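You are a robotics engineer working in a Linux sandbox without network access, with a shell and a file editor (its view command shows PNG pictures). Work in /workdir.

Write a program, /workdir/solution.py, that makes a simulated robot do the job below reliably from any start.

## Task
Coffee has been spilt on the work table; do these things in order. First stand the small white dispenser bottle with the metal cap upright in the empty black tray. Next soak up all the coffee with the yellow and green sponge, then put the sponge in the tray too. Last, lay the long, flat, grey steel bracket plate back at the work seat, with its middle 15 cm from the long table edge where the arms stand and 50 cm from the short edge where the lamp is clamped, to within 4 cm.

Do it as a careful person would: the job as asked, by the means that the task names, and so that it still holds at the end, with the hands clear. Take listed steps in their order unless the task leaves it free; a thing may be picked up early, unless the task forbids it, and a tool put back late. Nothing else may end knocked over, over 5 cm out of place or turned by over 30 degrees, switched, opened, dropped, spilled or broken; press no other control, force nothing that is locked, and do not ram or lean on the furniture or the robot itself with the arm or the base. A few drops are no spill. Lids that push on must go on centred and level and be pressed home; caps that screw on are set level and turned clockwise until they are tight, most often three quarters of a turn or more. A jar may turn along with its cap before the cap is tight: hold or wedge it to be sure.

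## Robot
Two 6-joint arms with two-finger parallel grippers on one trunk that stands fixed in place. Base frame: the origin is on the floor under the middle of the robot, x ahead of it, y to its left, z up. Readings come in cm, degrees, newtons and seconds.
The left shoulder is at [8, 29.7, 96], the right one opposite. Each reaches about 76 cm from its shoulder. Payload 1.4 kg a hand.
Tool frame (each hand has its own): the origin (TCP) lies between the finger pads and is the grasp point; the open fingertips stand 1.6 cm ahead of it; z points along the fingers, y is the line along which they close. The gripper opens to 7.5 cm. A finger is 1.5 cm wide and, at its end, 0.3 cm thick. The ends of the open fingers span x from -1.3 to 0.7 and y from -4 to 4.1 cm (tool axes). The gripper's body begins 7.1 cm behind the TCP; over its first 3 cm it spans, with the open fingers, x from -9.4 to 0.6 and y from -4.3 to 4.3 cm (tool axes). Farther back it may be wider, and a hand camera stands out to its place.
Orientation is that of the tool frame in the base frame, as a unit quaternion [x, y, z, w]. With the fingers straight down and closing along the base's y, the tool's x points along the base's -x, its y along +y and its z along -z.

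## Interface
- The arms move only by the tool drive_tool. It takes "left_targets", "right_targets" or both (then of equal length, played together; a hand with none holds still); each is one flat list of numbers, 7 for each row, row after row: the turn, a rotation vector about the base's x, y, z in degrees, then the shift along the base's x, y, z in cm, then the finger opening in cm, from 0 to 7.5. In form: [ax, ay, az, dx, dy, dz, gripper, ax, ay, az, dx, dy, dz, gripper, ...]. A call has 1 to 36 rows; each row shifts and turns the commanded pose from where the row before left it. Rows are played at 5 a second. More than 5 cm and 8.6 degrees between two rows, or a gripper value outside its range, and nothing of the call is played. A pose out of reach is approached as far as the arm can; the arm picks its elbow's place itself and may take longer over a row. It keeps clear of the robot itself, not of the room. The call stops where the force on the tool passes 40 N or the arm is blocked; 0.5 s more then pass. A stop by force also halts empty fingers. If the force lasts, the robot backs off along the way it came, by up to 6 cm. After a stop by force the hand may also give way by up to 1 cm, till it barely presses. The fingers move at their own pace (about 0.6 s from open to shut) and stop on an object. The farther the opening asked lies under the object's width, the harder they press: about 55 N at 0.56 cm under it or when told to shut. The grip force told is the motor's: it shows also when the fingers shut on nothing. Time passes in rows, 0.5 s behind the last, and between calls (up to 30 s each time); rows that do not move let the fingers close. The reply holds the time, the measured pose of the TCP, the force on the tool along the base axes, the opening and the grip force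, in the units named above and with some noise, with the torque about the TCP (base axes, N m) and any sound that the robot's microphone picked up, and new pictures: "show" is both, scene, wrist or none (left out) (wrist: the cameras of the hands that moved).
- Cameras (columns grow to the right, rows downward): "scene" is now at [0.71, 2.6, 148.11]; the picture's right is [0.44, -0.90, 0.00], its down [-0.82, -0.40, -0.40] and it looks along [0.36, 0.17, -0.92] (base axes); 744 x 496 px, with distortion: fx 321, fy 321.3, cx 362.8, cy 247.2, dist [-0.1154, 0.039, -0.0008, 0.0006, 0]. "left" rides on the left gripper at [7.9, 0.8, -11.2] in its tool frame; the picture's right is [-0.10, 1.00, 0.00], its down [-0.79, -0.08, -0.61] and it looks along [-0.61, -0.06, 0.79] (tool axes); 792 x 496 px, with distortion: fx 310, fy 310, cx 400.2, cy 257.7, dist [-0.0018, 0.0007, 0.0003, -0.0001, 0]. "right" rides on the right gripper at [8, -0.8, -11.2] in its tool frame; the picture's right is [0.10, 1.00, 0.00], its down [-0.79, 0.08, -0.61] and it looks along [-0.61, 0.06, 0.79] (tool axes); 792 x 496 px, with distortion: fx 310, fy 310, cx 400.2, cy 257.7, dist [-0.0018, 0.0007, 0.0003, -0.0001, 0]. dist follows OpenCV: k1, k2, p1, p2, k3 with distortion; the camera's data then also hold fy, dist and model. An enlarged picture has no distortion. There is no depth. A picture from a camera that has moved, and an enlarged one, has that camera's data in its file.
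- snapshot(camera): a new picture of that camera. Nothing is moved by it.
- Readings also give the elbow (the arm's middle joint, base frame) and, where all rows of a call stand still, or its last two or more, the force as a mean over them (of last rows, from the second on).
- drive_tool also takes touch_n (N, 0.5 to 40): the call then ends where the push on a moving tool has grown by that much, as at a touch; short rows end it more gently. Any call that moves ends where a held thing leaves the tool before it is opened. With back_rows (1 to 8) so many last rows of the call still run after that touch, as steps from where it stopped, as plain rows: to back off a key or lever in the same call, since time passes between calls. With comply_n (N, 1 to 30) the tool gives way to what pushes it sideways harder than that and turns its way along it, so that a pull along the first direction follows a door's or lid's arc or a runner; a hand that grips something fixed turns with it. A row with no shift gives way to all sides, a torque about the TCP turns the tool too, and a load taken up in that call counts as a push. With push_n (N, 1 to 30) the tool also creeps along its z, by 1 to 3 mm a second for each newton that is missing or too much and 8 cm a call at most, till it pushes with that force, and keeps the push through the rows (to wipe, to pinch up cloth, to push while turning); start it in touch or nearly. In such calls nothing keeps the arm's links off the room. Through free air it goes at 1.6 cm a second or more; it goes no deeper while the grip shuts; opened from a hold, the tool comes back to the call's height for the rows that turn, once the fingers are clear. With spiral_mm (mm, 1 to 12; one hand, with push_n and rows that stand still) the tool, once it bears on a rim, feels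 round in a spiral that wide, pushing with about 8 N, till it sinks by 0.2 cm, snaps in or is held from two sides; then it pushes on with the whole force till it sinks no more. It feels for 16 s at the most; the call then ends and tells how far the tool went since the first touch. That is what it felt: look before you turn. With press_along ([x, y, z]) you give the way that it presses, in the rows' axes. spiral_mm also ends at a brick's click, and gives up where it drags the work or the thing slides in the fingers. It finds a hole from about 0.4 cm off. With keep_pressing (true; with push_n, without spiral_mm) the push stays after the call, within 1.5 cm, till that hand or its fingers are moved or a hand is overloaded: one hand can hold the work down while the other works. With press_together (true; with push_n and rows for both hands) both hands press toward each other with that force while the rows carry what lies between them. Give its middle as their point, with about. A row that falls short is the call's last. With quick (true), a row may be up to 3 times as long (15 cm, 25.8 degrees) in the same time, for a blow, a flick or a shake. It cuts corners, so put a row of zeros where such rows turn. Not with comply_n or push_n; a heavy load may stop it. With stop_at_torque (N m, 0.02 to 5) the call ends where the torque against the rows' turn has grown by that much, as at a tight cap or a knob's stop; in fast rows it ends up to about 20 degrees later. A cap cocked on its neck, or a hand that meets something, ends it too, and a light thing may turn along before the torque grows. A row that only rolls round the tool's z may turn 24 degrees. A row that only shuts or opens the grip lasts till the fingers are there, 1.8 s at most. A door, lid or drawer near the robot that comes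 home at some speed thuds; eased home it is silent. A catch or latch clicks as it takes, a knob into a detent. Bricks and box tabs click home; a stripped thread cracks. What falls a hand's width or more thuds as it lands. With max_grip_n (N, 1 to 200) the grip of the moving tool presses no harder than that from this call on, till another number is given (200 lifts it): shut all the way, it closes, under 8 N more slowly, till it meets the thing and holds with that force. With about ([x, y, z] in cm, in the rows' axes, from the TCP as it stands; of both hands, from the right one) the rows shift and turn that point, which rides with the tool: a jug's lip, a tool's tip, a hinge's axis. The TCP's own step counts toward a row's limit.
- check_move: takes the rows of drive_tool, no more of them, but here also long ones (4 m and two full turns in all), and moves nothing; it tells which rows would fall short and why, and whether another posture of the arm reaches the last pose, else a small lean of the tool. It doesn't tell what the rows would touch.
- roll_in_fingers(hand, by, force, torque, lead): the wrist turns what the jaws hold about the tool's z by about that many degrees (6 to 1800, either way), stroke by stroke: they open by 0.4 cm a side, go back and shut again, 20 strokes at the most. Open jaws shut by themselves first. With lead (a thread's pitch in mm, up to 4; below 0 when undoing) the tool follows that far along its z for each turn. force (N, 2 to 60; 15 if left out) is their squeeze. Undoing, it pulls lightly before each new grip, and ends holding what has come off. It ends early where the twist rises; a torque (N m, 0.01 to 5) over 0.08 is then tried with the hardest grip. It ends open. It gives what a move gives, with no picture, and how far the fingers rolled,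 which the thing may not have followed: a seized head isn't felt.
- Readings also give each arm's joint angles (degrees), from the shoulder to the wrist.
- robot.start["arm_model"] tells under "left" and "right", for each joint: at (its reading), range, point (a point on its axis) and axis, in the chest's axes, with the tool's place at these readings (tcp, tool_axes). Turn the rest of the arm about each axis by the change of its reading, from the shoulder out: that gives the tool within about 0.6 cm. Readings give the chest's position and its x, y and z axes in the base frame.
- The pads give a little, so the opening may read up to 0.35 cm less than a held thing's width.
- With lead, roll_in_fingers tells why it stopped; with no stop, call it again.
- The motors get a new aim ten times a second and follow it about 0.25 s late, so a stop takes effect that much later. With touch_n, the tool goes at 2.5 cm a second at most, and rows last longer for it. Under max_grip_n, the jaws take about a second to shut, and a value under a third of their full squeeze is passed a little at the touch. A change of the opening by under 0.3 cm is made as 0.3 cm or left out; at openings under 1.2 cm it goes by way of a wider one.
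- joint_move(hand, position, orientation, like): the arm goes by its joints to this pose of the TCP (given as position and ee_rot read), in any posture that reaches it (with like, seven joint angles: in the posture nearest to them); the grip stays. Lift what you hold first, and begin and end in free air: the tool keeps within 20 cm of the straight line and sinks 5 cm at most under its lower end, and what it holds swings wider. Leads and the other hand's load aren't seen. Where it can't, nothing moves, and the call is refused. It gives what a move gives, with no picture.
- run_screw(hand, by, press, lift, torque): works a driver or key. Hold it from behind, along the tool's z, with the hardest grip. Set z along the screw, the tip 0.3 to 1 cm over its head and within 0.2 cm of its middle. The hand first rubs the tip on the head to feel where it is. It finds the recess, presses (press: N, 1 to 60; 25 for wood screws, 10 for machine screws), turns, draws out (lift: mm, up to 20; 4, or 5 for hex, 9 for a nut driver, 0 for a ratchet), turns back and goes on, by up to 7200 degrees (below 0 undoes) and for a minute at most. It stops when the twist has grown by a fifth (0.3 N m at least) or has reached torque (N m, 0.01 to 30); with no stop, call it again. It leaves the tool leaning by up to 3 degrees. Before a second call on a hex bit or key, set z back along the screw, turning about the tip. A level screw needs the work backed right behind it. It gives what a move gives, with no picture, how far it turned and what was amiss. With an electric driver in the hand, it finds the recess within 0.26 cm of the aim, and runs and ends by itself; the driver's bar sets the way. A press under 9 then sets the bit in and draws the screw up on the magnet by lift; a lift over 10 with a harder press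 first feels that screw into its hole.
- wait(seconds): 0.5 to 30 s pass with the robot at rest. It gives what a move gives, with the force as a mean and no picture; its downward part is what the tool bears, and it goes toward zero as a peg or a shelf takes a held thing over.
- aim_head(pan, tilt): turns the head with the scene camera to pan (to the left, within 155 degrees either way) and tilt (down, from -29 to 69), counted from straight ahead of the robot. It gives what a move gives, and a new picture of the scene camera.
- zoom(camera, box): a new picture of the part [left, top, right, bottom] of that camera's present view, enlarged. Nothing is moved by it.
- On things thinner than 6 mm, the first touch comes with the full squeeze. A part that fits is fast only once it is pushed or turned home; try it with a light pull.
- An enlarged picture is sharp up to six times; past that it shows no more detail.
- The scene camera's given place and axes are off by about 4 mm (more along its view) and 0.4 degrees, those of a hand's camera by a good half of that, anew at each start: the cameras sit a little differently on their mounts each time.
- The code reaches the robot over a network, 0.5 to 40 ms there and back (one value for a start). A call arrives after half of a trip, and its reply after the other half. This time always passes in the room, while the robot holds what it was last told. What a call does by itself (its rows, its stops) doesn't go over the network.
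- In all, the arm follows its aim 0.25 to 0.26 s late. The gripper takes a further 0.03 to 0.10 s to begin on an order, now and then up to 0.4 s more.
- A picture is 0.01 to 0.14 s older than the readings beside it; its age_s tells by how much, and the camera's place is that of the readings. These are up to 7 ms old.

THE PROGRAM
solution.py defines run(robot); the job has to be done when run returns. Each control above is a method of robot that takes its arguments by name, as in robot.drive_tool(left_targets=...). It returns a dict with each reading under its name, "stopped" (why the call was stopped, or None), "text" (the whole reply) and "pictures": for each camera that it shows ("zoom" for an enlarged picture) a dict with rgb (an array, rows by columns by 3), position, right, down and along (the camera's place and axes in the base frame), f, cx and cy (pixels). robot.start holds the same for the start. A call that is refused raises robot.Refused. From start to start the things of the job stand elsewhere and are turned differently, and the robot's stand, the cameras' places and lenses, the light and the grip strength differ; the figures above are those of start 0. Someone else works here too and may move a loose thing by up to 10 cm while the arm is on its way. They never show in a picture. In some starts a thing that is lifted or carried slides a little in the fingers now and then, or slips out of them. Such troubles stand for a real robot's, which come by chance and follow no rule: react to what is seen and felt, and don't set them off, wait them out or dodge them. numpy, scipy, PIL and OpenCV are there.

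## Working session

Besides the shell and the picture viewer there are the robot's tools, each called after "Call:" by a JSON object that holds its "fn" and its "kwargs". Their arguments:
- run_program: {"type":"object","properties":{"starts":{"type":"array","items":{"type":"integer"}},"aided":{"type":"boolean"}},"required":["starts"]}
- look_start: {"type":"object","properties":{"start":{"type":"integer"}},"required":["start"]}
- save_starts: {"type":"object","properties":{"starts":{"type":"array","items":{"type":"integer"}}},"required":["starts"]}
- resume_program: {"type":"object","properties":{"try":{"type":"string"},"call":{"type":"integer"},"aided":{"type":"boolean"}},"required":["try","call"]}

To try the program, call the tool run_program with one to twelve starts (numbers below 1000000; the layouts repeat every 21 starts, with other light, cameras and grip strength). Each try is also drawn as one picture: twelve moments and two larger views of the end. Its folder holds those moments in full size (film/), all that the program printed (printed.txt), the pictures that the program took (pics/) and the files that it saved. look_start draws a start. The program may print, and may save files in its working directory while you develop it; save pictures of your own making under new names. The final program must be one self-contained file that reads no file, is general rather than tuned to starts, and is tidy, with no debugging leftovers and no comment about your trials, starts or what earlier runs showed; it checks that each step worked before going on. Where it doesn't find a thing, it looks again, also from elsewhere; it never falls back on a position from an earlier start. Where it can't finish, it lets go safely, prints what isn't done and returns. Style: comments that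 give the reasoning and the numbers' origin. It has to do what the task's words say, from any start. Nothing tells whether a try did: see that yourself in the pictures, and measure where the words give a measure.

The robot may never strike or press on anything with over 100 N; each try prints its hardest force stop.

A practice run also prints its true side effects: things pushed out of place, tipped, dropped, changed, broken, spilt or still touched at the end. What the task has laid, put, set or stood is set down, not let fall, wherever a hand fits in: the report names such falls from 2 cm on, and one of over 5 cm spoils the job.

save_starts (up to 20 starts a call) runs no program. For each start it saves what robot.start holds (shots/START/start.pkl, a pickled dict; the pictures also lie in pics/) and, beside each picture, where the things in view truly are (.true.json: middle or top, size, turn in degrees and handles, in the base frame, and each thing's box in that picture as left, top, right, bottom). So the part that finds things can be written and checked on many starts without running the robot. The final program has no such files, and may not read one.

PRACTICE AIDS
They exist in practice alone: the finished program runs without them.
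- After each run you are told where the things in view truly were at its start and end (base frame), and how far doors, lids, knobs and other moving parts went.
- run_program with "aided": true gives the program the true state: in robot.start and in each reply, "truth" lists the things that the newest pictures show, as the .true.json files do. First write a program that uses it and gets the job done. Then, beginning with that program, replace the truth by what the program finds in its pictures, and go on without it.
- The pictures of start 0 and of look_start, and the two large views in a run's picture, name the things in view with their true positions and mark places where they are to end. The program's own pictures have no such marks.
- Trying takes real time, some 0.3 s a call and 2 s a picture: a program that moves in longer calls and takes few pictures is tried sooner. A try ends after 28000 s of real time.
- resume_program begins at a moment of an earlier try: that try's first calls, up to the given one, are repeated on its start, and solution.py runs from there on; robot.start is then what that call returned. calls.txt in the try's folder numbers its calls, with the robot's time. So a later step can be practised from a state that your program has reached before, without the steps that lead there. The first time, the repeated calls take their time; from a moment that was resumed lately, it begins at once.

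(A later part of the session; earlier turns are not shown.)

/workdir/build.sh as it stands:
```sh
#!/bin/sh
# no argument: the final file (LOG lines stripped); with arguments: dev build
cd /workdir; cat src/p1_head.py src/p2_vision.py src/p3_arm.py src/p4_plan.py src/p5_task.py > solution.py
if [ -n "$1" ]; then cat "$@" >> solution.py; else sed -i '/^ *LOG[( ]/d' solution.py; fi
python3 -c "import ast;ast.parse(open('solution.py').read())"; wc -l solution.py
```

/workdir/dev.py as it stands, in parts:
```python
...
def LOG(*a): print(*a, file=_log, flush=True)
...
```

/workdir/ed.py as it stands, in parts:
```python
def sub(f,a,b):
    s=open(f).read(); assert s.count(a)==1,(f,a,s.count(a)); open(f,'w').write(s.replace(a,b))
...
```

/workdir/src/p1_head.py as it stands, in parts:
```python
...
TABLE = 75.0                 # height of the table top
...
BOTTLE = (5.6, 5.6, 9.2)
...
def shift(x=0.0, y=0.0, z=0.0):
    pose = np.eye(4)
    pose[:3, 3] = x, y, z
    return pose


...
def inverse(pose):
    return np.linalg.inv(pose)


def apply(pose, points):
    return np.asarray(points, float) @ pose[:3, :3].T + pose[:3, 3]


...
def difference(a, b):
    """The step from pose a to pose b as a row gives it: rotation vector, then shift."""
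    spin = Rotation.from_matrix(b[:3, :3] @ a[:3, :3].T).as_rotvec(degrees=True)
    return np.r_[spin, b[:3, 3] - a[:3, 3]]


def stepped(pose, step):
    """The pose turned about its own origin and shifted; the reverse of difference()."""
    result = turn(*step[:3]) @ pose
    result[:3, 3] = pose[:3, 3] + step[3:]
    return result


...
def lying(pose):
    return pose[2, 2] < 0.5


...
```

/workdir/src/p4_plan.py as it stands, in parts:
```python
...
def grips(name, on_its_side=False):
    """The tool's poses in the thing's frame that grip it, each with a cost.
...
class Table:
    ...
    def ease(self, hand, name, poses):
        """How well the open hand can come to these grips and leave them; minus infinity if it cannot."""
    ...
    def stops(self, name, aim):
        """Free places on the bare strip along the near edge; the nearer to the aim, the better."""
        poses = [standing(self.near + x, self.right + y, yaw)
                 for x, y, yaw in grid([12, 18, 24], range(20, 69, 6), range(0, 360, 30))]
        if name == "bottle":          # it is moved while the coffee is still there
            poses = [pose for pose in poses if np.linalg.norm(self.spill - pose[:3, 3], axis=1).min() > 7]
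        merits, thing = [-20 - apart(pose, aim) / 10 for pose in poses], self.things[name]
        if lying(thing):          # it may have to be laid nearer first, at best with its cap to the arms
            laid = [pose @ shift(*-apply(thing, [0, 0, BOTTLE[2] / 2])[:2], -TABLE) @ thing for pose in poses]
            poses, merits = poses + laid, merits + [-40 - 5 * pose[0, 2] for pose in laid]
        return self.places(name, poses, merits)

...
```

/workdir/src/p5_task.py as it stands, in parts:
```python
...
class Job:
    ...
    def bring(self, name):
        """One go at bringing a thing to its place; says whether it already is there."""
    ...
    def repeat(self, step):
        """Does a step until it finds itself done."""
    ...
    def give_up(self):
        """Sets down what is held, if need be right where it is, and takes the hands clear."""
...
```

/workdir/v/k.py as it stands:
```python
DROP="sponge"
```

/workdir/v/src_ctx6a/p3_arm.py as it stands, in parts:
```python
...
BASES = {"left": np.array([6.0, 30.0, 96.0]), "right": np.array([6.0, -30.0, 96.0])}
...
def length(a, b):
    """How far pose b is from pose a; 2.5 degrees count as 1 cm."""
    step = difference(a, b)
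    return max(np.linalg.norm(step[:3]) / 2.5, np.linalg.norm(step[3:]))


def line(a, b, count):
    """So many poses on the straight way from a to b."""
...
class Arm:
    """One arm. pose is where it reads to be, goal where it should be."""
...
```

```bash
cd /workdir && cat src/p2_vision.py
```

```text
# -------------------------------------------------------------------------------------- vision

def project(pic, points):
    """The pixels at which a picture shows these points."""
    rays = np.asarray(points, float) - pic["position"]
    depth = np.maximum(rays @ pic["along"], 0.1)
    x, y = rays @ pic["right"] / depth, rays @ pic["down"] / depth
    k1, k2, p1, p2, k3 = pic.get("dist", np.zeros(5))
    r2 = np.minimum(x * x + y * y, 4.0)          # the lens formula holds only near the picture
    gain = 1 + r2 * (k1 + r2 * (k2 + r2 * k3))
    u = x * gain + 2 * p1 * x * y + p2 * (r2 + 2 * x * x)
    v = y * gain + 2 * p2 * x * y + p1 * (r2 + 2 * y * y)
    return np.stack([pic["cx"] + pic["f"] * u, pic["cy"] + pic.get("fy", pic["f"]) * v], -1)


def logs(rgb, blur=0.0):
    """Log colours, in which light, shade and colour cast are mere offsets (12 tames dark grain)."""
    rgb = rgb.astype(np.float32)
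    return np.log((cv2.GaussianBlur(rgb, (0, 0), blur) if blur else rgb) + 12)


DROP_CELL = 0.15          # drops are searched on a grid this fine


def coffee_brown(colour):
    """Whether a colour, relative to the table's, is that of coffee.

    Coffee is 0.6 to 1.1 more red than blue, the table's old stain 0.35 at most. Yellow is nearly
    as green as it is red.
    """
    red, green, blue = np.moveaxis(colour, -1, 0)
    return (red - blue > 0.45) & (red - green > 0.25 * (red - blue)) & (green - blue > 0.15)


class TopView:
    """The level plane at height z, seen from straight above. Rows go along x, columns along y."""

    def __init__(self, pic, area, cell, z=TABLE):
        self.cell = cell
        self.x, self.y = np.arange(*area[:2], cell), np.arange(*area[2:], cell)
        self.xy = np.stack(np.meshgrid(self.x, self.y, indexing="ij"), -1)
        uv = project(pic, np.dstack([self.xy, np.full(self.xy.shape[:2], z)])).astype(np.float32)
        height, width = pic["rgb"].shape[:2]
        self.seen = ((uv >= 0) & (uv <= [width - 1, height - 1])).all(-1)
        pixels = np.median(np.linalg.norm(np.diff(uv, axis=1), axis=-1))
        colour = cv2.remap(logs(pic["rgb"], max(0.6, 0.4 * pixels)), uv[..., 0], uv[..., 1],
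                           cv2.INTER_LINEAR, borderMode=cv2.BORDER_REPLICATE)
        # The bare table is the brighter half of the view; colours are given relative to it.
        light = colour.mean(-1)
        bare = self.seen & (light >= np.median(light[self.seen] if self.seen.any() else light))
        self.colour = colour - (np.median(colour[bare], axis=0) if bare.any() else 0)
        self.light = self.colour.mean(-1)

    def rectangles(self, value, size, rim, yaws, count, hollow=False):
        """The poses of a rectangle at which its value stands out most from that of its rim."""
        reach = int((np.hypot(*size) / 2 + 1.5 * rim) / self.cell) + 1
        u, v = np.mgrid[-reach:reach + 1, -reach:reach + 1] * self.cell
        value = np.where(self.seen, value, 0).astype(np.float32)
        scores = []
        for yaw in np.radians(yaws):
            along = np.abs(u * np.cos(yaw) + v * np.sin(yaw)) - size[0] / 2
            across = np.abs(v * np.cos(yaw) - u * np.sin(yaw)) - size[1] / 2
            out = np.maximum(along, across)
            inner = (out < 0) & (out > (-rim if hollow else -np.inf))
            outer = (out > 0.3 * rim) & (out < 1.3 * rim)
            # Each half of the rim counts alone, so that a mere edge of something is no match.
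            side = v * np.cos(yaw) - u * np.sin(yaw) > 0
            scores.append(np.minimum(*[
                cv2.filter2D(value, -1, np.float32(inner / inner.sum() - half / half.sum()))
                for half in (outer & side, outer & ~side)]))
        return [standing(*self.xy[at], yaws[np.argmax([score[at] for score in scores])])
                for at in self.peaks(np.max(scores, axis=0), size[0] / 2, count)]

    def circles(self, inner, outer, count):
        """The best places of a round edge between these radii that is at least half there."""
        gx, gy = (cv2.Sobel(self.colour, cv2.CV_32F, *order, scale=1 / 8 / self.cell) for order in ((0, 1), (1, 0)))
        # Squaring makes dark on light and light on dark alike. An edge counts from 10 % a cm on.
        edges = ((gx + 1j * gy) ** 2).sum(-1)
        edges = self.seen * edges / (abs(edges) + 0.1 ** 2)
        reach = int(outer / self.cell)
        u, v = np.mgrid[-reach:reach + 1, -reach:reach + 1] * self.cell
        ring = (np.hypot(u, v) > inner) & (np.hypot(u, v) < outer)
        score = signal.fftconvolve(edges, ring * np.exp(-2j * np.arctan2(v, u)), "same").real / ring.sum()
        return [standing(*self.xy[at], 0) for at in self.peaks(score, outer, count) if score[at] > 0.5]

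    def peaks(self, score, spacing, count):
        for _ in range(count):
            at = np.unravel_index(score.argmax(), score.shape)
            yield at
            score = np.where(np.linalg.norm(self.xy - self.xy[at], axis=-1) < spacing, -np.inf, score)


def straight_edge(view, axis, contrast):
    """Where along this axis the table begins, or None: the first long line at which the light
    rises by about the contrast. Things and arms may hide a third of it."""
    light = np.moveaxis(np.where(view.seen, view.light, np.nan), axis, 0)
    across, along = (view.x, view.y) if axis == 0 else (view.y, view.x)
    gap = int(round(0.6 / view.cell))
    rise = np.zeros_like(light)
    rise[gap:-gap] = np.minimum(np.nan_to_num(light[2 * gap:] - light[:-2 * gap]) / contrast, 1)
    shares = []
    for slope in np.tan(np.radians(np.arange(-3, 3.1, 0.5))):
        rows = np.arange(len(across))[:, None] + slope * (along - along.mean()) / view.cell
        lines = ndimage.map_coordinates(rise, [rows, np.indices(rows.shape)[1]], order=1)
        shares.append(np.sort(lines, axis=1)[:, len(along) // 3:].mean(1))
    share = np.max(shares, axis=0)
    if share.max() < 0.7:
        return None
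    share[across > across[np.argmax(share >= 0.7)] + 2] = 0
    return across[share >= share.max() - 0.1].mean()


UNSEEN = 0.3          # what a hidden point of an outline counts: as much as chance would give it


class Edges:
    """For eight directions, each pixel's distance to the nearest edge that runs that way."""

    def __init__(self, pic, image, least, hidden=None):
        self.pic = pic
        image = np.atleast_3d(image).astype(np.float32)
        gx, gy = (np.atleast_3d(cv2.Sobel(image, cv2.CV_32F, *order, scale=1 / 8))
                  for order in ((1, 0), (0, 1)))
        strongest = (gx * gx + gy * gy).argmax(-1)[..., None]
        gx, gy = (np.take_along_axis(g, strongest, -1)[..., 0] for g in (gx, gy))
        least = max(least, 2.5 * np.median(np.hypot(gx, gy)))          # above the grain
        scaled = [np.int16(np.clip(g * 100 / least, -20000, 20000)) for g in (gx, gy)]
        edge = cv2.Canny(*scaled, 100, 170, L2gradient=True) > 0
        self.open = np.ones(edge.shape, bool) if hidden is None else ~hidden
        self.open[[0, -1]] = self.open[:, [0, -1]] = False
        way = np.arctan2(gx, -gy) * 8 / np.pi
        self.distance = np.array([
            cv2.distanceTransform(np.uint8(~(edge & self.open & (abs((way - k + 4) % 8 - 4) < 0.95))),
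                                  cv2.DIST_L2, 5) for k in range(8)]).clip(0, 50)

    def pixels(self, points):
        uv = np.round(project(self.pic, points)).astype(int)
        return uv[..., 1].clip(0, self.open.shape[0] - 1), uv[..., 0].clip(0, self.open.shape[1] - 1)

    def outline(self, shape, pose):
        """Points of the shape's outline from this camera, and the way it runs at each."""
        points, ways, hulls = [], [], []
        eye = apply(inverse(pose), self.pic["position"])[2]          # the parts nearer to it hide the others
        for part in sorted(shape, key=lambda part: max(part[:, 2].min() - eye, eye - part[:, 2].max())):
            uv = project(self.pic, apply(pose, part)).astype(np.float32)
            ring = cv2.convexHull(uv, returnPoints=False)[:, 0]
            ring = np.r_[ring, ring[0]]
            sides = np.diff(uv[ring], axis=0)
            run = np.r_[0, np.cumsum(np.linalg.norm(sides, axis=1))]
            stops = np.linspace(0, run[-1], 120 if part is shape[-1] else 60, endpoint=False)
            samples = np.c_[tuple(np.interp(stops, run, part[ring, k]) for k in range(3))]
            sides = sides[np.searchsorted(run, stops, "right") - 1]
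            free = [all(cv2.pointPolygonTest(hull, tuple(p), True) < -2 for hull in hulls)
                    for p in project(self.pic, apply(pose, samples))]
            points.append(samples[free])
            ways.append(np.round(np.arctan2(sides[free, 1], sides[free, 0]) * 8 / np.pi).astype(int) % 8)
            hulls.append(uv[ring])
        return np.vstack(points), np.concatenate(ways)

    def fit(self, shape, guesses, offsets, spread):
        """The pose near one of the guesses at which the shape's outline lies best on the edges.

        Each guess is tried at all offsets; the best few are refined, within the spread (degrees,
        then cm) that is likely. Returns the pose and the share of the outline that is confirmed.
        """
        pixel = np.linalg.norm(guesses[0][:3, 3] - self.pic["position"]) / self.pic["f"]
        loose, tight = max(0.25 / pixel, 2.0), max(0.08 / pixel, 1.5)
        tried = []
        for guess in guesses:
            points, ways = self.outline(shape, guess)
            rows, cols = self.pixels(apply(guess, points) + offsets[:, None])
            near = np.exp(-0.5 * (self.distance[ways, rows, cols] / loose) ** 2)
            score = np.where(self.open[rows, cols], near, UNSEEN).mean(1)
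            tried.append((score.max(), shift(*offsets[score.argmax()]) @ guess))
        tried.sort(key=lambda entry: -entry[0])
        fits = [self.refine(shape, pose, spread, loose, tight) for _, pose in tried[:4 + len(tried) // 30]]
        return max(fits, key=lambda fit: fit[2] * (fit[1] - UNSEEN))[:2]

    def refine(self, shape, start, spread, loose, tight):
        """Returns the pose, the confirmed share of the outline in view, and the share in view."""
        def gaps(step):
            uv = project(self.pic, apply(stepped(start, step * spread), points))
            return ndimage.map_coordinates(self.distance, [ways, uv[:, 1], uv[:, 0]], order=1, cval=50)

        def cost(step, scale):
            return -np.exp(-0.5 * (gaps(step) / scale) ** 2).sum() + 0.5 * step @ step

        step = np.zeros(6)
        for scale in (loose, tight):
            pose = stepped(start, step * spread)
            points, ways = self.outline(shape, pose)
            shown = self.open[self.pixels(apply(pose, points))]
            points, ways = points[shown], ways[shown]
            if shown.mean() < 0.15:
                return start, 0.0, 1.0
            step = optimize.minimize(cost, step, (scale,), "L-BFGS-B",
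                                     options={"eps": 0.01, "maxiter": 30}).x
        return stepped(start, step * spread), np.exp(-0.5 * (gaps(step) / tight) ** 2).mean(), shown.mean()


def faint_edges(pic, hidden=None):
    """Edges down to 0.7 % a pixel, as those of a white thing on the white table are."""
    return Edges(pic, logs(pic["rgb"], 1.6), 0.007, hidden)


def strong_edges(pic, hidden=None):
    """Edges of 3 % a pixel in any colour; the rims of shadows are softer."""
    return Edges(pic, logs(pic["rgb"], 1.2), 0.03, hidden)


def dark_edges(pic, hidden=None):
    """The border of what is far darker than the table."""
    light = logs(pic["rgb"], 0.8).mean(-1)
    dark = light < np.percentile(light, 70) - 0.75
    return Edges(pic, cv2.GaussianBlur(np.float32(dark), (0, 0), 1.5), 0.08, hidden)


def dark_spots(pic, place, radius):
    """Small black spots round a place: their pixels, and where they lie at the bracket's height."""
    ray = place - pic["position"]
    size = 0.22 * pic["f"] / np.linalg.norm(ray)          # of a hole, in pixels
    slim = size * abs(ray[2]) / np.linalg.norm(ray)       # seen from low down
    fine = cv2.GaussianBlur(logs(pic["rgb"]).mean(-1), (0, 0), max(0.7, 0.2 * slim))
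    half = int(1.1 * size + 2)
    window = cv2.getStructuringElement(cv2.MORPH_ELLIPSE, (2 * half + 1, 2 * half + 1))
    depth = cv2.morphologyEx(fine, cv2.MORPH_BLACKHAT, window)
    peaks = (depth == cv2.dilate(depth, np.ones((half + 1, half + 1)))) & (depth > 0.11)
    spots = []
    for row, col in np.argwhere(peaks[half:-half, half:-half]):
        patch = depth[row:row + 2 * half + 1, col:col + 2 * half + 1]
        weight = patch - 0.5 * patch[half, half]
        blobs, _ = ndimage.label(weight > 0)
        weight = np.where(blobs == blobs[half, half], weight, 0)
        if not (weight[[0, -1]].any() or weight[:, [0, -1]].any()):          # a dot and no line
            down, right = ndimage.center_of_mass(weight)
            spots.append((col + right, row + down, patch[half, half]))
    uv = np.array(sorted(spots, key=lambda spot: -spot[2])).reshape(-1, 3)[:, :2]
    rays = (pic["along"] + np.outer(uv[:, 0] - pic["cx"], pic["right"]) / pic["f"]
            + np.outer(uv[:, 1] - pic["cy"], pic["down"]) / pic["f"])
    run = (place[2] + BRACKET[2] - pic["position"][2]) / np.minimum(rays[:, 2], -0.01)
    xy = (pic["position"] + rays * run[:, None])[:, :2]
    near = np.linalg.norm(xy - place[:2], axis=1) < radius
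    return uv[near][:40], xy[near][:40]


def fit_holes(pic, place, radius, spread):
    """The bracket's pose from its holes in an enlarged picture, or None. Nine must be seen."""
    uv, xy = dark_spots(pic, place, radius)
    spots, holes = xy @ [1, 1j], HOLES[:, :2] @ [1, 1j]

    def refined(_, middle, factor, gaps):
        """The number of holes that fit to 1.5 pixels, and the pose at which they do."""
        start = standing(middle.real, middle.imag, np.angle(factor, deg=True), place[2])
        pairs, seen = np.nonzero(gaps.min(1) < 0.45)[0], uv[gaps.argmin(1)]

        def misses(step):
            pixels = project(pic, apply(stepped(start, step * spread), HOLES[pairs])) - seen[pairs]
            return np.r_[pixels.ravel() / 0.3, step]          # a spot's middle is good to 0.3 pixels

        while len(pairs) >= 9:
            step = optimize.least_squares(misses, np.zeros(6)).x
            errors = 0.3 * np.linalg.norm(misses(step)[:-6].reshape(-1, 2), axis=1)
            if errors.max() < 1.5:
                return len(pairs) - errors.mean(), stepped(start, step * spread)
            pairs = np.delete(pairs, errors.argmax())
        return 0, None

    # Take each two spots for two holes of the long row and count the other holes that then fit.
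    # The small holes along the rim make a like pattern, so the best few are all refined.
    tried = []
    for (a, b), (i, j) in itertools.product(itertools.permutations(spots, 2), ((0, 5), (1, 6), (1, 4))):
        factor = (b - a) / (holes[j] - holes[i])
        if 0.75 < abs(factor) < 1.3:
            gaps = abs((a + factor * (holes - holes[i]))[:, None] - spots)
            support = np.maximum(1 - (gaps.min(1) / 0.5) ** 2, 0).sum()
            tried.append((support, a - factor * holes[i], factor, gaps))
    tried.sort(key=lambda entry: -entry[0])
    return max([(0, None), *itertools.starmap(refined, tried[:8])], key=lambda fit: fit[0])[1]


def covered(pic, parts):
    """The pixels that these convex clouds of points cover."""
    mask = np.zeros(pic["rgb"].shape[:2], np.uint8)
    for points in parts:
        cv2.fillConvexPoly(mask, cv2.convexHull(np.int32(project(pic, points))), 1)
    return mask > 0


def behind_gripper(pic, tool, opening):
    """The pixels of a hand's picture that its own fingers and their rail hide."""
    finger = np.vstack([grid([-1.3, 0.9], [-0.2, 0.6], [1.8]), grid([-4, 1.2], [-0.3, 2.5], [-5, -7.5])])
    finger[:, 1] += opening / 2
    rail = grid([-4, 1.0], [-5, 5], [-5.3, -9.5])
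    return covered(pic, [apply(tool, part) for part in (finger, finger * [1, -1, 1], rail)])


def fingertip_offset(pic, tool, opening):
    """How far along the tool's y the picture shows the fingertips beside their true place, or None."""
    light, offsets, found = logs(pic["rgb"], 1.0).mean(-1), np.arange(-0.8, 0.8, 0.02), []
    for side in (-1, 1):
        uv = project(pic, apply(tool, grid(np.linspace(-0.7, 0.1, 9), side * opening / 2 + offsets, [FINGERTIP])))
        across = ndimage.map_coordinates(light, uv.T[::-1], order=1, mode="nearest").reshape(9, -1).mean(0)
        fall = -side * ndimage.gaussian_filter1d(across, 2, order=1)
        if fall.max() > 0.05:          # a black finger against the table gives about 0.15
            found.append(offsets[fall.argmax()])
    return np.mean(found) if len(found) == 2 and np.ptp(found) < 0.35 else None


# For each thing: its shape, the edges that show it, and the share of its outline that confirms it.
OUTLINES = {"bottle": (BOTTLE_SHAPE, faint_edges, 0.6),
            "sponge": (SPONGE_SHAPE, strong_edges, 0.65),
            "tray": (TRAY_SHAPE, dark_edges, 0.45)}


class View:
    """What one camera sees from where it now is; area is the part of the table to search."""

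    def __init__(self, robot, camera, pic, area):
        self.robot, self.camera, self.pic, self.area = robot, camera, pic, area

    def spread(self, reach):
        """How far a thing may seem turned and shifted from a guess that is good to reach cm.

        A hand's camera is off by degrees, but nearly alike in pictures taken close together.
        """
        if self.camera == "scene":
            return np.array([0.3, 0.3, 4, 0.5, 0.5, 0.2])
        return np.array([1.2 * reach, 1.2 * reach, 4, 1, 1, 0.3 * reach])

    def enlarged(self, points):
        uv, size = project(self.pic, points).reshape(-1, 2), np.array(self.pic["rgb"].shape[1::-1])
        low = np.clip(uv.min(0), 0, size - 40)
        box = [int(side) for side in (*low, *np.clip(uv.max(0), low + 40, size))]
        return self.robot.zoom(camera=self.camera, box=box)["pictures"]["zoom"]

    def close_up(self, name, pose, margin, *more):
        box = skin(np.add(SIZES[name], [2 * margin, 2 * margin, 3])) - [0, 0, 1]
        return self.enlarged(np.vstack([apply(pose, box), *more]))

    def overview(self):
        return self.enlarged(grid(self.area[:2], self.area[2:], [TABLE, TABLE + 9]))

    def from_above(self, height=0.0):
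        return TopView(self.overview, self.area, 0.25, TABLE + height)

    def confirm(self, name, pic, guess, turns, reach, hidden=None, leeway=0.0):
        """The thing's pose near the guess, if the picture bears it out; else None."""
        if name == "bracket":
            return fit_holes(pic, guess[:3, 3], 9 + reach, self.spread(reach) * [1, 1, 1, 2, 2, 2])
        shape, edges, least = OUTLINES[name]
        steps = np.arange(-reach, reach + 0.01, 0.25)
        heights = [0] if self.camera == "scene" else [-0.6, 0, 0.6]
        tilts = [0] if upright(guess) or reach < 2 else [-6, 0, 6]          # a lean is known less well
        guesses = [stepped(guess, [*spin, 0, 0, 0]) for spin in grid(tilts, tilts, turns)]
        pose, support = edges(pic, hidden).fit(shape, guesses, grid(steps, steps, heights), self.spread(reach))
        LOG("  fit", name, self.camera, round(support, 2))
        return pose if support > least - leeway else None

    def tumbled(self, name, last):
        """The bottle or sponge within 11 cm of its last place, where it may lean or lie; else None."""
        turns = [turn(z=heading) @ turn(y=19) @ turn(z=yaw)          # on the tray's rim
                 for heading, yaw in grid(range(0, 360, 45), range(0, 180, 15))]
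        turns += [turn(z=yaw) for yaw in range(0, 180, 6)]
        if name == "bottle":          # on its side, perhaps with one end on the rim
            turns += [turn(z=heading) @ turn(y=tilt) for heading, tilt in grid(range(0, 360, 10), [76, 90, 104])]
        spot = standing(*apply(last, [0, 0, SIZES[name][2] / 2])[:2], 0)
        guesses = [resting(name, spot @ turned @ shift(z=-SIZES[name][2] / 2)) for turned in turns]
        shape, edges, least = OUTLINES[name]
        steps = np.arange(-11, 11.1, 0.5)
        pose, support = edges(self.close_up(name, spot, 12)).fit(
            shape, guesses, grid(steps, steps, [0.2]), np.array([5, 5, 5, 0.5, 0.5, 0.3]))
        LOG("  tumbled", name, self.camera, round(support, 2), round(np.degrees(np.arccos(pose[2, 2]))))
        return pose if support > least - 0.05 else None

    def find(self, name, last):
        """The thing's pose, or None. last is where it was last known to be, if anywhere."""
        found = next((found for found in getattr(self, name)() if found is not None), None)
        if found is None and last is not None and name in ("bottle", "sponge") and self.camera == "scene":
            return self.tumbled(name, last)
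        return found

    def tray(self):
        """A black rim."""
        top = self.from_above(TRAY[2])
        for guess in top.rectangles(np.clip(-top.light, 0, 1.2), TRAY[:2], 0.8, range(0, 180, 3), 2, True):
            yield self.confirm("tray", self.overview, guess, (-2, 0, 2), 1)

    def sponge(self):
        """A green rectangle."""
        top = self.from_above(SPONGE[2])
        green = np.clip(top.colour[..., 1] - top.colour[..., ::2].max(-1), 0, 0.3)
        for guess in top.rectangles(green, SPONGE[:2], 1, range(0, 180, 10), 2):
            yield self.confirm("sponge", self.close_up("sponge", guess, 4), guess, (-5, 0, 5), 1)

    def bottle(self):
        """A disc at the cap's height, with the body's outline under it. The metal may glare, so no colour is asked."""
        for guess in self.from_above(BOTTLE[2]).circles(2.0, 2.8, 5):
            yield self.confirm("bottle", self.close_up("bottle", guess, 5), guess, range(0, 90, 6), 1.5)

    def bracket(self):
        """A bar a little bluer than the table, with the bracket's pattern of holes."""
        top = self.from_above()
        pale = ndimage.binary_erosion((np.ptp(top.colour, axis=-1) < 0.25) & (top.light > -0.6), iterations=2)
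        blue = np.clip(top.colour[..., 2] - top.colour[..., 0], -0.03, 0.08)
        for guess in top.rectangles(np.where(pale, blue, 0), (13, 3.2), 1, range(0, 180, 6), 6):
            yield self.confirm("bracket", self.close_up("bracket", guess, 4), guess, (), 3)

    def lamp(self):
        """A pole on a foot, somewhere along the right edge; the foot's middle is 3 cm from the edge."""
        guesses = [standing(x, self.area[2] + 3, 0) for x in np.arange(self.area[0] + 10, self.area[1], 4)]
        offsets = grid(np.arange(-2, 2, 0.25), np.arange(-2, 2, 0.25), [0])
        spread = self.spread(2) / [1, 1, 4, 1, 1, 1]          # the foot is square to the edge
        edges = Edges(self.overview, logs(self.overview["rgb"], 1.0), 0.012)
        pose, support = edges.fit(LAMP_SHAPE, guesses, offsets, spread)
        LOG("  fit lamp", round(support, 2))
        yield pose if support > 0.5 else None

    def puddle(self):
        """The points of the largest brown patch and of the drops round it."""
        top = self.from_above()
        brown = top.seen & coffee_brown(top.colour)
        patches, count = ndimage.label(brown)
        if count:
            largest = patches == 1 + np.bincount(patches.ravel())[1:].argmax()
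            if largest.sum() * top.cell ** 2 > 10:          # cm², more than a tool's handle
                spots = top.xy[brown & (ndimage.distance_transform_edt(~largest) * top.cell < 4)]
                yield np.c_[spots, np.full(len(spots), TABLE)]

    def drops(self, spill):
        """The brown points within 2.5 cm of where the spill was."""
        low, high = spill.min(0) - 4, spill.max(0) + 4
        area = (low[0], high[0], low[1], high[1])
        top = TopView(self.enlarged(grid(area[:2], area[2:], [TABLE])), area, DROP_CELL)
        spots = top.xy[top.seen & coffee_brown(top.colour)]
        spots = np.c_[spots, np.full(len(spots), TABLE)]
        LOG("tint", np.percentile(top.colour[..., 0] - top.colour[..., 2], [50, 97, 99.5, 100]).round(2))
        return spots[spatial.KDTree(spill).query(spots)[0] < 2.5]
```

```bash
cd /workdir && cat t_lie.py; echo ------; cat t_plan.py; echo -----; cat drop.py; echo -----; cat slip.py; echo ----; cat dev.py; echo; cat sm.sh; cat ed.py; nproc
```

```text
exec(open('t_plan.py').read().split("if __name__")[0])
import sys
rng=np.random.default_rng(int(sys.argv[1]))
for n in range(int(sys.argv[2])):
    s=rng.integers(21); J=setup(s); B=J.table; tray=B.things['tray']; b=B.things['bottle']
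    # where the straight way to the tray's nearer end crosses the rim
    end=min((tray@shift(x) for x in (-6,6)),key=lambda p:apart(p,b))
    ins=lambda P:min(11.6-abs(apply(inverse(tray),P[:3,3])[0]),8.1-abs(apply(inverse(tray),P[:3,3])[1]))
    at=next(P for P in line(b,end,60) if ins(P)>0); q=apply(inverse(tray),at[:3,3])
    normal=yaw_of(tray)+(np.degrees(np.arctan2(0,q[0])) if 11.6-abs(q[0])<8.1-abs(q[1]) else np.sign(q[1])*90)
    for _ in range(30):
        inward=rng.random()<.4; h=normal+180*inward+rng.uniform(-40,40)
        P=standing(*at[:2,3],h)@shift(rng.uniform(1,3.5),0,2.8)@turn(y=90)
        if gaps_to(B.obstacles('bottle'),apply(P,skin(BOTTLE))).min()>0: break
    else: continue
    B.things['bottle']=P
    out=f'{s} {"in " if inward else "out"} {P[:2,3].round()} {round((h+180)%360-180)}: '; t0=time.time()
    try:
        for hop in range(4):
            th=B.things['bottle']; _,hand,g=next(B.takes('bottle'),(None,None,None))
            if hand is None: raise Failed('no take')
            arm=J.arms[hand]; h1=has(B,hand,'bottle',th@g)
            J.travel(arm,th@g@shift(z=-HOVER)); arm.goal=shift(z=LIFT)@th@g; J.arm,J.held,J.grip=arm,'bottle',g
            p=J.carry(B.destinations('bottle')); B.things['bottle']=p; J.arm=J.held=None; arm.goal=p@g@shift(z=-HOVER); J.park()
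            out+=f'{hand[0]}{tl(g)}{"B" if g[2,0]>0 else "A"} {h1:.1f}/{has(B,hand,"bottle",p@g):.1f} {"lie" if lying(p) else "tray" if B.in_place("bottle") else "stop"}|'
            if B.in_place('bottle'): break
    except (Upset,Failed) as e: out+=f'FAIL {e}'
    print(out,round(time.time()-t0),flush=True)
------
import sys,time,pickle
exec(''.join(open(f'src/{f}.py').read() for f in ('p1_head','p2_vision','p3_arm','p4_plan','p5_task')))
from geo import truth
LOG=lambda *a:None
def setup(s):
    class R: start=pickle.load(open(f'shots/{s}/start.pkl','rb'))
    J=Job(R); B=J.table; T=truth(s); gl=T['stained table front']['top']; B.near,B.right=gl[0]-11,gl[1]-47
    B.things['lamp']=standing(B.near+31,B.right+3,0)
    P=grid(np.arange(-5.2,5.3,.5),np.arange(-7.5,7.6,.5),[0]); B.spill=B.wet=P[(P[:,0]/5.25)**2+(P[:,1]/7.5)**2<1]+B.seat[:3,3]+[-3,-2,0]
    for n,k,d in (('bottle','alcohol dispenser',0),('tray','black parts tray',0),('bracket','steel bracket',90)):
        if k in T: B.things[n]=standing(*T[k]['centre'][:2],T[k]['yaw']+d)
    if 'sponge' in T:
        c=np.array(T['sponge']['corners']); e=max((c[0]-c[3],c[0]-c[1]),key=np.linalg.norm); B.things['sponge']=standing(*T['sponge']['centre'][:2],np.degrees(np.arctan2(e[1],e[0])))
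    for a in J.arms.values():
        def mv(*p,pace=0,a=a): a.goal=a.pose=p[-1]; J.n.append(len(p))
        a.move=a.glide=mv
    J.n=[]; J.arms['right'].goal=outstretched('right',-50,21); J.park(); J.note_slide=lambda:None
    return J
def tl(g): return round(np.degrees(np.arccos(-g[2,2])))
def has(B,hand,name,H): return room(hand,[H,shift(z=LIFT)@H,H@shift(z=-4.5),H@shift(z=-9)],HOLD[name][0],B.obstacles(name)).min()
def sim(J,name):
    out=''; B=J.table
    for hop in range(3):
        t0=time.time(); J.n=[]; tk=B.takes(name)
        if name=='sponge' and hop==0: tk=B.wiping_takes()
        _,hand,g=next(tk,(None,None,None))
        if hand is None: raise Failed(out+'no take')
        arm=J.arms[hand]; h1=has(B,hand,name,B.things[name]@g)
        arm.opening=HOLD[name][0]; J.travel(arm,B.things[name]@g@shift(z=-HOVER)); arm.goal=shift(z=LIFT)@B.things[name]@g; J.arm,J.held,J.grip=arm,name,g; arm.width=SIZES[name][1]
        if name=='sponge' and hop==0:
            w,sh=B.lanes(hand,g); J.travel(arm,shift(z=LIFT)@w[0]); out+=f'W{len(w)},{sh:.3f} '
        p=J.carry(B.destinations(name)); B.things[name]=p; J.arm=J.held=None; arm.goal=p@g@shift(z=-HOVER); J.park()
        gp=gaps_to(B.obstacles(name),apply(p,skin(SIZES[name]))).min()
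        out+=f'{name[:3]} {hand[0]}{tl(g)} {h1:.1f}/{has(B,hand,name,p@g):.1f}/{gp:.1f} {"".join(map(str,J.n))} {time.time()-t0:.0f}s|'
        if B.in_place(name): break
    return out
def whole(J):
    o=''
    for n in ('bottle','sponge','bracket'):
        try: o+=sim(J,n)
        except (Upset,Failed) as e: o+=f'{n} FAIL {e!r} | '; J.arm=J.held=None
    return o
if __name__=='__main__':
  for s in range(21): print(s,whole(setup(s)),flush=True)
-----


# ---- development only: lets the thing go as it crosses the tray's rim, then stops
def run(robot):
    job = Job(robot); job.repeat(job.get_bearings)
    rng = np.random.default_rng(int(abs(job.arms["left"].first_pose[0, 3]) * 1000))
    name = DROP
    def get():
        job.survey([name, "tray"]); job.take(name, job.table.takes(name)); return True
    job.repeat(get); last = job.table.things[name]
    arm, tray = job.arm, job.table.things["tray"]
    at = rng.uniform(-2.8, 2.0)
    def inside(pose):
        p = apply(inverse(tray), (pose @ inverse(job.grip))[:3, 3]); return min(11.6 - abs(p[0]), 8.1 - abs(p[1]))
    glide = Arm.glide
    def slipping(self, *path):
        for k, end in enumerate(path):
            poses = line(self.goal, end, 60); hit = [p for p in poses if inside(p) > at - 0.8]
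            if hit:
                glide(self, hit[0])
                d = difference(self.goal, end); d = d / max(length(self.goal, end), 1) * 0.8
                LOG("INJECT", name, round(at, 1), self.pose[:3, 3].round(1))
                self.robot.drive_tool(**{self.hand + "_targets": [*map(float, d), min(self.width + (3.3 if self.hold.narrow else 0.6), 7.5)] * 2})
                self.goal = stepped(self.goal, 2 * d)
                return glide(self, *path[k:])
            glide(self, end)
    Arm.glide = slipping
    try:
        job.put()
    except Upset as e:
        LOG("UPSET", e); Arm.glide = glide
        last = arm.pose @ inverse(job.grip); LOG("last", last[:3, 3].round(1))
        job.recover()
    job.park()
    view = job.turn_head(); view.overview
    r = robot.zoom(camera="scene", box=[int(v) for v in (lambda uv: [*uv.min(0), *uv.max(0)])(project(view.pic, last[:3, 3] + grid([-14, 14], [-14, 14], [-4, 3])))])
    t = [t for t in r["truth"] if t["name"] in ("alcohol dispenser" if name == "bottle" else "sponge",)]
    print(name, round(at, 1), [{k: v for k, v in x.items() if k not in ("name", "box", "size")} for x in t])
    import pickle; pickle.dump((name, last, job.table.things, r["truth"], job.area), open("state.pkl", "wb"))
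    robot.wait(seconds=0.5)
-----


# ---- development only: fault injection (opens the fingers for a moment in the middle of a carry)
_done = set(); _glide = Arm.glide
def _slipping(self, *path):
    key = self.hold
    if key not in _done and length(self.goal, path[-1]) > 8:
        _done.add(key); frac = np.random.default_rng(int(abs(self.first_pose[0, 3]) * 1000) + len(_done)).uniform(0.2, 0.9)
        _glide(self, line(self.goal, path[0], 11)[int(frac * 10)])
        LOG("INJECT", self.pose[:3, 3].round(1))
        d = difference(self.goal, path[0]); d = d / max(length(self.goal, path[0]), 1) * 0.8
        r = self.robot.drive_tool(**{self.hand + "_targets": [*map(float, d), min(self.width + (3.3 if key.narrow else 0.6), 7.5)] * 2})
        self.goal = stepped(self.goal, 2 * d)
    _glide(self, *path)
Arm.glide = _slipping
----


# ---- development only
np.set_printoptions(suppress=True, linewidth=200)
_log = open("log.txt", "w")
def LOG(*a): print(*a, file=_log, flush=True)
_play = Arm.play
def _logged(self, steps, **options):
    try:
        return _play(self, steps, **options)
    finally:
        LOG("    .", self.hand[0], len(steps), self.pose[:3, 3].round(1), difference(self.goal, self.pose).round(1), self.width, self.force)
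_read = Arm.read
def _read2(self, reply):
    _read(self, reply); self.reply = reply
    if "out of reach" in reply.get("text", ""): LOG("SHORT", reply["text"][reply["text"].index("out of reach"):][:300].split("\n")[0])
Arm.play, Arm.read = _logged, _read2

#!/bin/sh
python3 res.py $1 "${2:-^(take|UPSET|lanes|brown|SHORT|dab)|False$}" | sed 's/^SHORT.*/SHORT/; s/  */ /g' | cut -c1-90 | uniq | awk '{printf "%s | ", $0} END{print ""}' | sed 's/== runs\//\n/g'
def sub(f,a,b):
    s=open(f).read(); assert s.count(a)==1,(f,a,s.count(a)); open(f,'w').write(s.replace(a,b))
def between(f,a,b,new):
    s=open(f).read(); i=s.index(a); j=s.index(b,i) if b else len(s); open(f,'w').write(s[:i]+new+s[j:])
H,V,A,P,T=('src/%s.py'%n for n in ('p1_head','p2_vision','p3_arm','p4_plan','p5_task'))
2
```

```bash
cd /workdir && (timeout 500 python3 t_lie.py 1 22 > v/lie1.txt & timeout 500 python3 t_lie.py 2 22 > v/lie2.txt; wait); cat v/lie1.txt v/lie2.txt
```

```text
9 out [48. -3.] -124: r50B 3.8/1.6 tray| 6
10 in  [51.  4.] 68: l50B 1.6/1.8 tray| 3
5 out [ 51. -12.] -107: r85B 2.1/2.0 lie|l90B 3.0/6.9 lie|l80B 3.7/3.7 lie|l80B 3.7/3.7 lie| 16
8 out [53. -3.] -91: r60B 2.2/0.7 tray| 6
2 in  [57. -6.] 89: l45B 2.2/1.8 tray| 5
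6 out [ 48. -19.] -164: r45B 2.0/2.0 tray| 6
19 out [ 56. -11.] -90: r95A 1.5/3.3 lie|r60A 2.5/0.8 tray| 18
5 out [ 53. -11.] -41: r105A 3.2/2.6 lie|l85B 2.2/4.8 lie|l80B 3.6/3.6 lie|l80B 3.6/3.6 lie| 16
16 out [ 47. -10.] -89: r85B 3.1/4.6 lie|r80B 3.4/6.0 lie|l55B 3.1/1.8 tray| 13
5 out [ 51. -12.] -97: r90B 2.4/2.7 lie|l90B 3.0/8.5 lie|FAIL the left hand has no free way 20
1 out [51.  1.] -105: r50B 3.6/1.8 tray| 5
14 in  [64.  6.] 62: FAIL no take 1
14 out [62.  1.] -87: FAIL no take 1
18 out [40.  6.] 175: l55B 1.2/1.1 tray| 5
14 out [63.  2.] -48: FAIL no take 1
13 out [50. -2.] -62: r55B 2.0/1.1 tray| 9
1 out [50.  2.] -115: r45B 2.5/1.3 tray| 7
13 in  [49.  3.] 82: l50A 2.5/2.4 tray| 4
0 in  [49.  5.] 74: l50B 2.5/1.6 tray| 9
14 in  [62.  4.] 89: FAIL no take 1
7 out [ 53. -18.] -54: r95B 2.3/6.3 lie|r80B 3.5/3.5 lie|r80B 3.5/3.5 lie|r80B 3.5/3.5 lie| 17
13 out [48. -1.] -101: r50B 3.8/1.6 tray| 8
17 in  [56.  1.] 63: r130A 1.0/3.7 lie|l50B 2.4/1.6 tray| 18
5 out [ 51. -11.] -97: r85B 2.6/2.1 lie|l90B 3.0/8.5 lie|FAIL the left hand has no free way 22
14 out [63. -0.] -74: FAIL no take 1
14 out [62.  1.] -94: r50A 1.7/2.6 tray| 5
6 out [ 47. -20.] -151: r45B 2.3/2.0 tray| 5
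7 out [ 51. -17.] -114: r80B 1.9/3.3 lie|r80B 3.5/3.5 lie|r80B 3.5/3.5 lie|r80B 3.5/3.5 lie| 13
20 out [68.  3.] -75: FAIL no take 1
4 out [53. -9.] -102: r55B 1.5/1.2 tray| 5
16 out [ 47. -11.] -95: r90B 4.8/6.7 lie|r80B 3.5/6.1 lie|l55B 3.2/1.3 tray| 14
12 out [58. -9.] -66: r90B 1.0/4.6 lie|r45B 2.6/2.3 tray| 8
2 in  [57. -8.] 92: l45B 2.2/1.8 tray| 3
14 in  [64.  5.] 58: FAIL no take 1
12 out [ 57. -10.] -85: r60B 0.8/0.4 stop|r40A 5.3/2.3 tray| 9
9 out [49. -3.] -97: r50B 3.0/1.6 tray| 5
13 out [50. -1.] -68: r50B 3.7/1.6 tray| 6
10 out [49. -2.] -105: r45B 2.6/2.3 tray| 6
11 out [58. -1.] -100: r40B 1.3/0.8 tray| 4
4 in  [54. -6.] 69: r115A 0.9/2.4 lie|l50B 1.6/2.8 tray| 14
12 in  [57. -5.] 77: r130A 2.0/3.7 lie|l50B 3.8/1.9 tray| 13
17 out [54. -3.] -115: r55B 1.4/1.1 tray| 6
0 in  [49.  7.] 87: l50A 1.0/1.7 tray| 4
5 out [ 54. -11.] -37: r110A 3.4/2.7 lie|l85B 2.2/4.7 lie|l80B 3.5/8.1 lie|FAIL the left hand has no free way 29
```

```bash
cd /workdir && python3 - <<'E'
from ed import *
sub(P,'''        if lying(thing):          # it may have to be laid nearer first, at best with its cap to the arms
            laid = [pose @ shift(*-apply(thing, [0, 0, BOTTLE[2] / 2])[:2], -TABLE) @ thing for pose in poses]
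            poses, merits = poses + laid, merits + [-40 - 5 * pose[0, 2] for pose in laid]
''','''        if lying(thing):          # it may first have to be laid where a hand gets at it from the cap's side
            laid = np.array(poses) @ shift(*-apply(thing, [0, 0, BOTTLE[2] / 2])[:2], -TABLE) @ thing
            outlook = np.max([self.ease(hand, name, laid @ grip) for hand in BASES
                              for grip, cost in grips(name, True) if cost == 50 / 12], axis=0)
            poses, merits = [*poses, *laid], [*merits, *(2 * outlook - 50)]
''')
E
(timeout 550 python3 t_lie.py 1 22 > v/lie1.txt & timeout 550 python3 t_lie.py 2 22 > v/lie2.txt; wait); cat v/lie1.txt v/lie2.txt | grep -v '^[^|]*tray|'
```

```text
5 out [ 51. -12.] -107: r85B 1.4/1.8 lie|r45A 1.6/2.9 tray| 23
19 out [ 56. -11.] -90: r100A 2.3/7.8 lie|l50A 2.9/2.4 tray| 10
5 out [ 53. -11.] -41: r120A 3.4/3.5 lie|l50A 2.9/2.4 tray| 15
16 out [ 47. -10.] -89: r85B 3.1/8.0 lie|r45B 2.6/2.3 tray| 11
5 out [ 51. -12.] -97: r90A 2.9/2.5 lie|r50A 2.2/1.8 tray| 14
14 in  [64.  6.] 62: FAIL no take 1
14 out [62.  1.] -87: FAIL no take 1
14 out [63.  2.] -48: FAIL no take 1
14 in  [62.  4.] 89: FAIL no take 1
7 out [ 53. -18.] -54: r95A 3.0/3.8 lie|l50B 3.5/1.6 tray| 12
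17 in  [56.  1.] 63: r130A 1.0/3.7 lie|l50B 2.4/1.6 tray| 24
5 out [ 51. -11.] -97: r85A 3.3/2.4 lie|r50A 2.2/1.8 tray| 21
14 out [63. -0.] -74: FAIL no take 1
7 out [ 51. -17.] -114: r80B 1.9/7.1 lie|r50B 3.8/2.8 tray| 11
20 out [68.  3.] -75: FAIL no take 1
16 out [ 47. -11.] -95: r90B 4.8/7.9 lie|r45B 2.6/2.3 tray| 11
12 out [58. -9.] -66: r90B 1.0/6.7 lie|r50A 2.9/2.4 tray| 11
14 in  [64.  5.] 58: FAIL no take 1
12 out [ 57. -10.] -85: r60B 0.8/0.4 stop|r40A 5.3/2.3 tray| 8
4 in  [54. -6.] 69: r125A 1.0/1.4 lie|l45B 2.1/3.1 tray| 13
12 in  [57. -5.] 77: r130A 2.0/3.6 lie|l50B 3.8/1.9 tray| 12
5 out [ 54. -11.] -37: r120A 3.2/3.9 lie|l50A 2.9/2.4 tray| 19
```

```bash
cd /workdir && python3 - <<'E'
from ed import *
sub(P,"if cost == 50 / 12], axis=0)","if cost < 4], axis=0)")
E
cat > rim.py <<'E'


# ---- development only: lets the thing go once as it crosses the tray's rim, then goes on with that step
def run(robot):
    job = Job(robot); job.repeat(job.get_bearings)
    rng = np.random.default_rng(int(abs(job.arms["left"].first_pose[0, 3]) * 1000))
    name = DROP
    at = rng.uniform(-2.8, 2.0)
    def inside(pose):
        p = apply(inverse(job.table.things["tray"]), (pose @ inverse(job.grip))[:3, 3]); return min(11.6 - abs(p[0]), 8.1 - abs(p[1]))
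    glide = Arm.glide
    def slipping(self, *path):
        for k, end in enumerate(path):
            poses = line(self.goal, end, 60); hit = [p for p in poses if inside(p) > at - 0.8]
            if hit:
                Arm.glide = glide
                glide(self, hit[0])
                d = difference(self.goal, end); d = d / max(length(self.goal, end), 1) * 0.8
                LOG("INJECT", name, round(at, 1), self.pose[:3, 3].round(1))
                self.robot.drive_tool(**{self.hand + "_targets": [*map(float, d), min(self.width + (3.3 if self.hold.narrow else 0.6), 7.5)] * 2})
                self.goal = stepped(self.goal, 2 * d)
                return glide(self, *path[k:])
            glide(self, end)
    Arm.glide = slipping
    try:
        job.repeat(lambda: job.bring(name)); print("ok")
    except Failed as e:
        print("FAILED", e); job.give_up()
E
echo 'DROP="bottle"' > v/k.py; ./build.sh dev.py rim.py v/k.py
(timeout 550 python3 t_lie.py 1 22 > v/lie1.txt & timeout 550 python3 t_lie.py 2 22 > v/lie2.txt; wait); cat v/lie1.txt v/lie2.txt | grep -v '^[^|]*tray|'
```

```text
1533 solution.py
5 out [ 51. -12.] -107: r85B 1.4/1.8 lie|r45A 1.6/2.9 tray| 20
19 out [ 56. -11.] -90: r100A 2.3/7.8 lie|l50A 2.9/2.4 tray| 11
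5 out [ 53. -11.] -41: r110A 3.3/3.0 lie|FAIL the left hand has no free way 16
16 out [ 47. -10.] -89: r85B 3.1/8.0 lie|r45B 2.6/2.3 tray| 12
5 out [ 51. -12.] -97: r90A 2.9/2.7 lie|FAIL the left hand has no free way 18
14 in  [64.  6.] 62: FAIL no take 1
14 out [62.  1.] -87: FAIL no take 1
14 out [63.  2.] -48: FAIL no take 1
14 in  [62.  4.] 89: FAIL no take 1
7 out [ 53. -18.] -54: r95A 3.0/3.8 lie|l45B 2.6/2.1 tray| 12
17 in  [56.  1.] 63: r130A 1.0/3.7 lie|l50B 2.4/1.6 tray| 21
5 out [ 51. -11.] -97: r85B 2.6/2.7 lie|r45B 2.2/1.6 tray| 13
14 out [63. -0.] -74: FAIL no take 1
7 out [ 51. -17.] -114: r80B 1.9/7.1 lie|r50B 3.8/2.8 tray| 12
20 out [68.  3.] -75: FAIL no take 1
16 out [ 47. -11.] -95: r90B 4.8/7.9 lie|r45B 2.6/2.3 tray| 12
12 out [58. -9.] -66: r90B 1.0/6.5 lie|r45B 2.6/2.3 tray| 10
14 in  [64.  5.] 58: FAIL no take 2
12 out [ 57. -10.] -85: r60B 0.8/0.4 stop|r40A 5.3/2.3 tray| 10
4 in  [54. -6.] 69: r125A 1.0/1.4 lie|l45B 2.1/3.1 tray| 14
12 in  [57. -5.] 77: r130A 2.0/3.6 lie|l50B 3.8/1.9 tray| 13
5 out [ 54. -11.] -37: r115A 3.4/2.9 lie|FAIL the left hand has no free way 19
```

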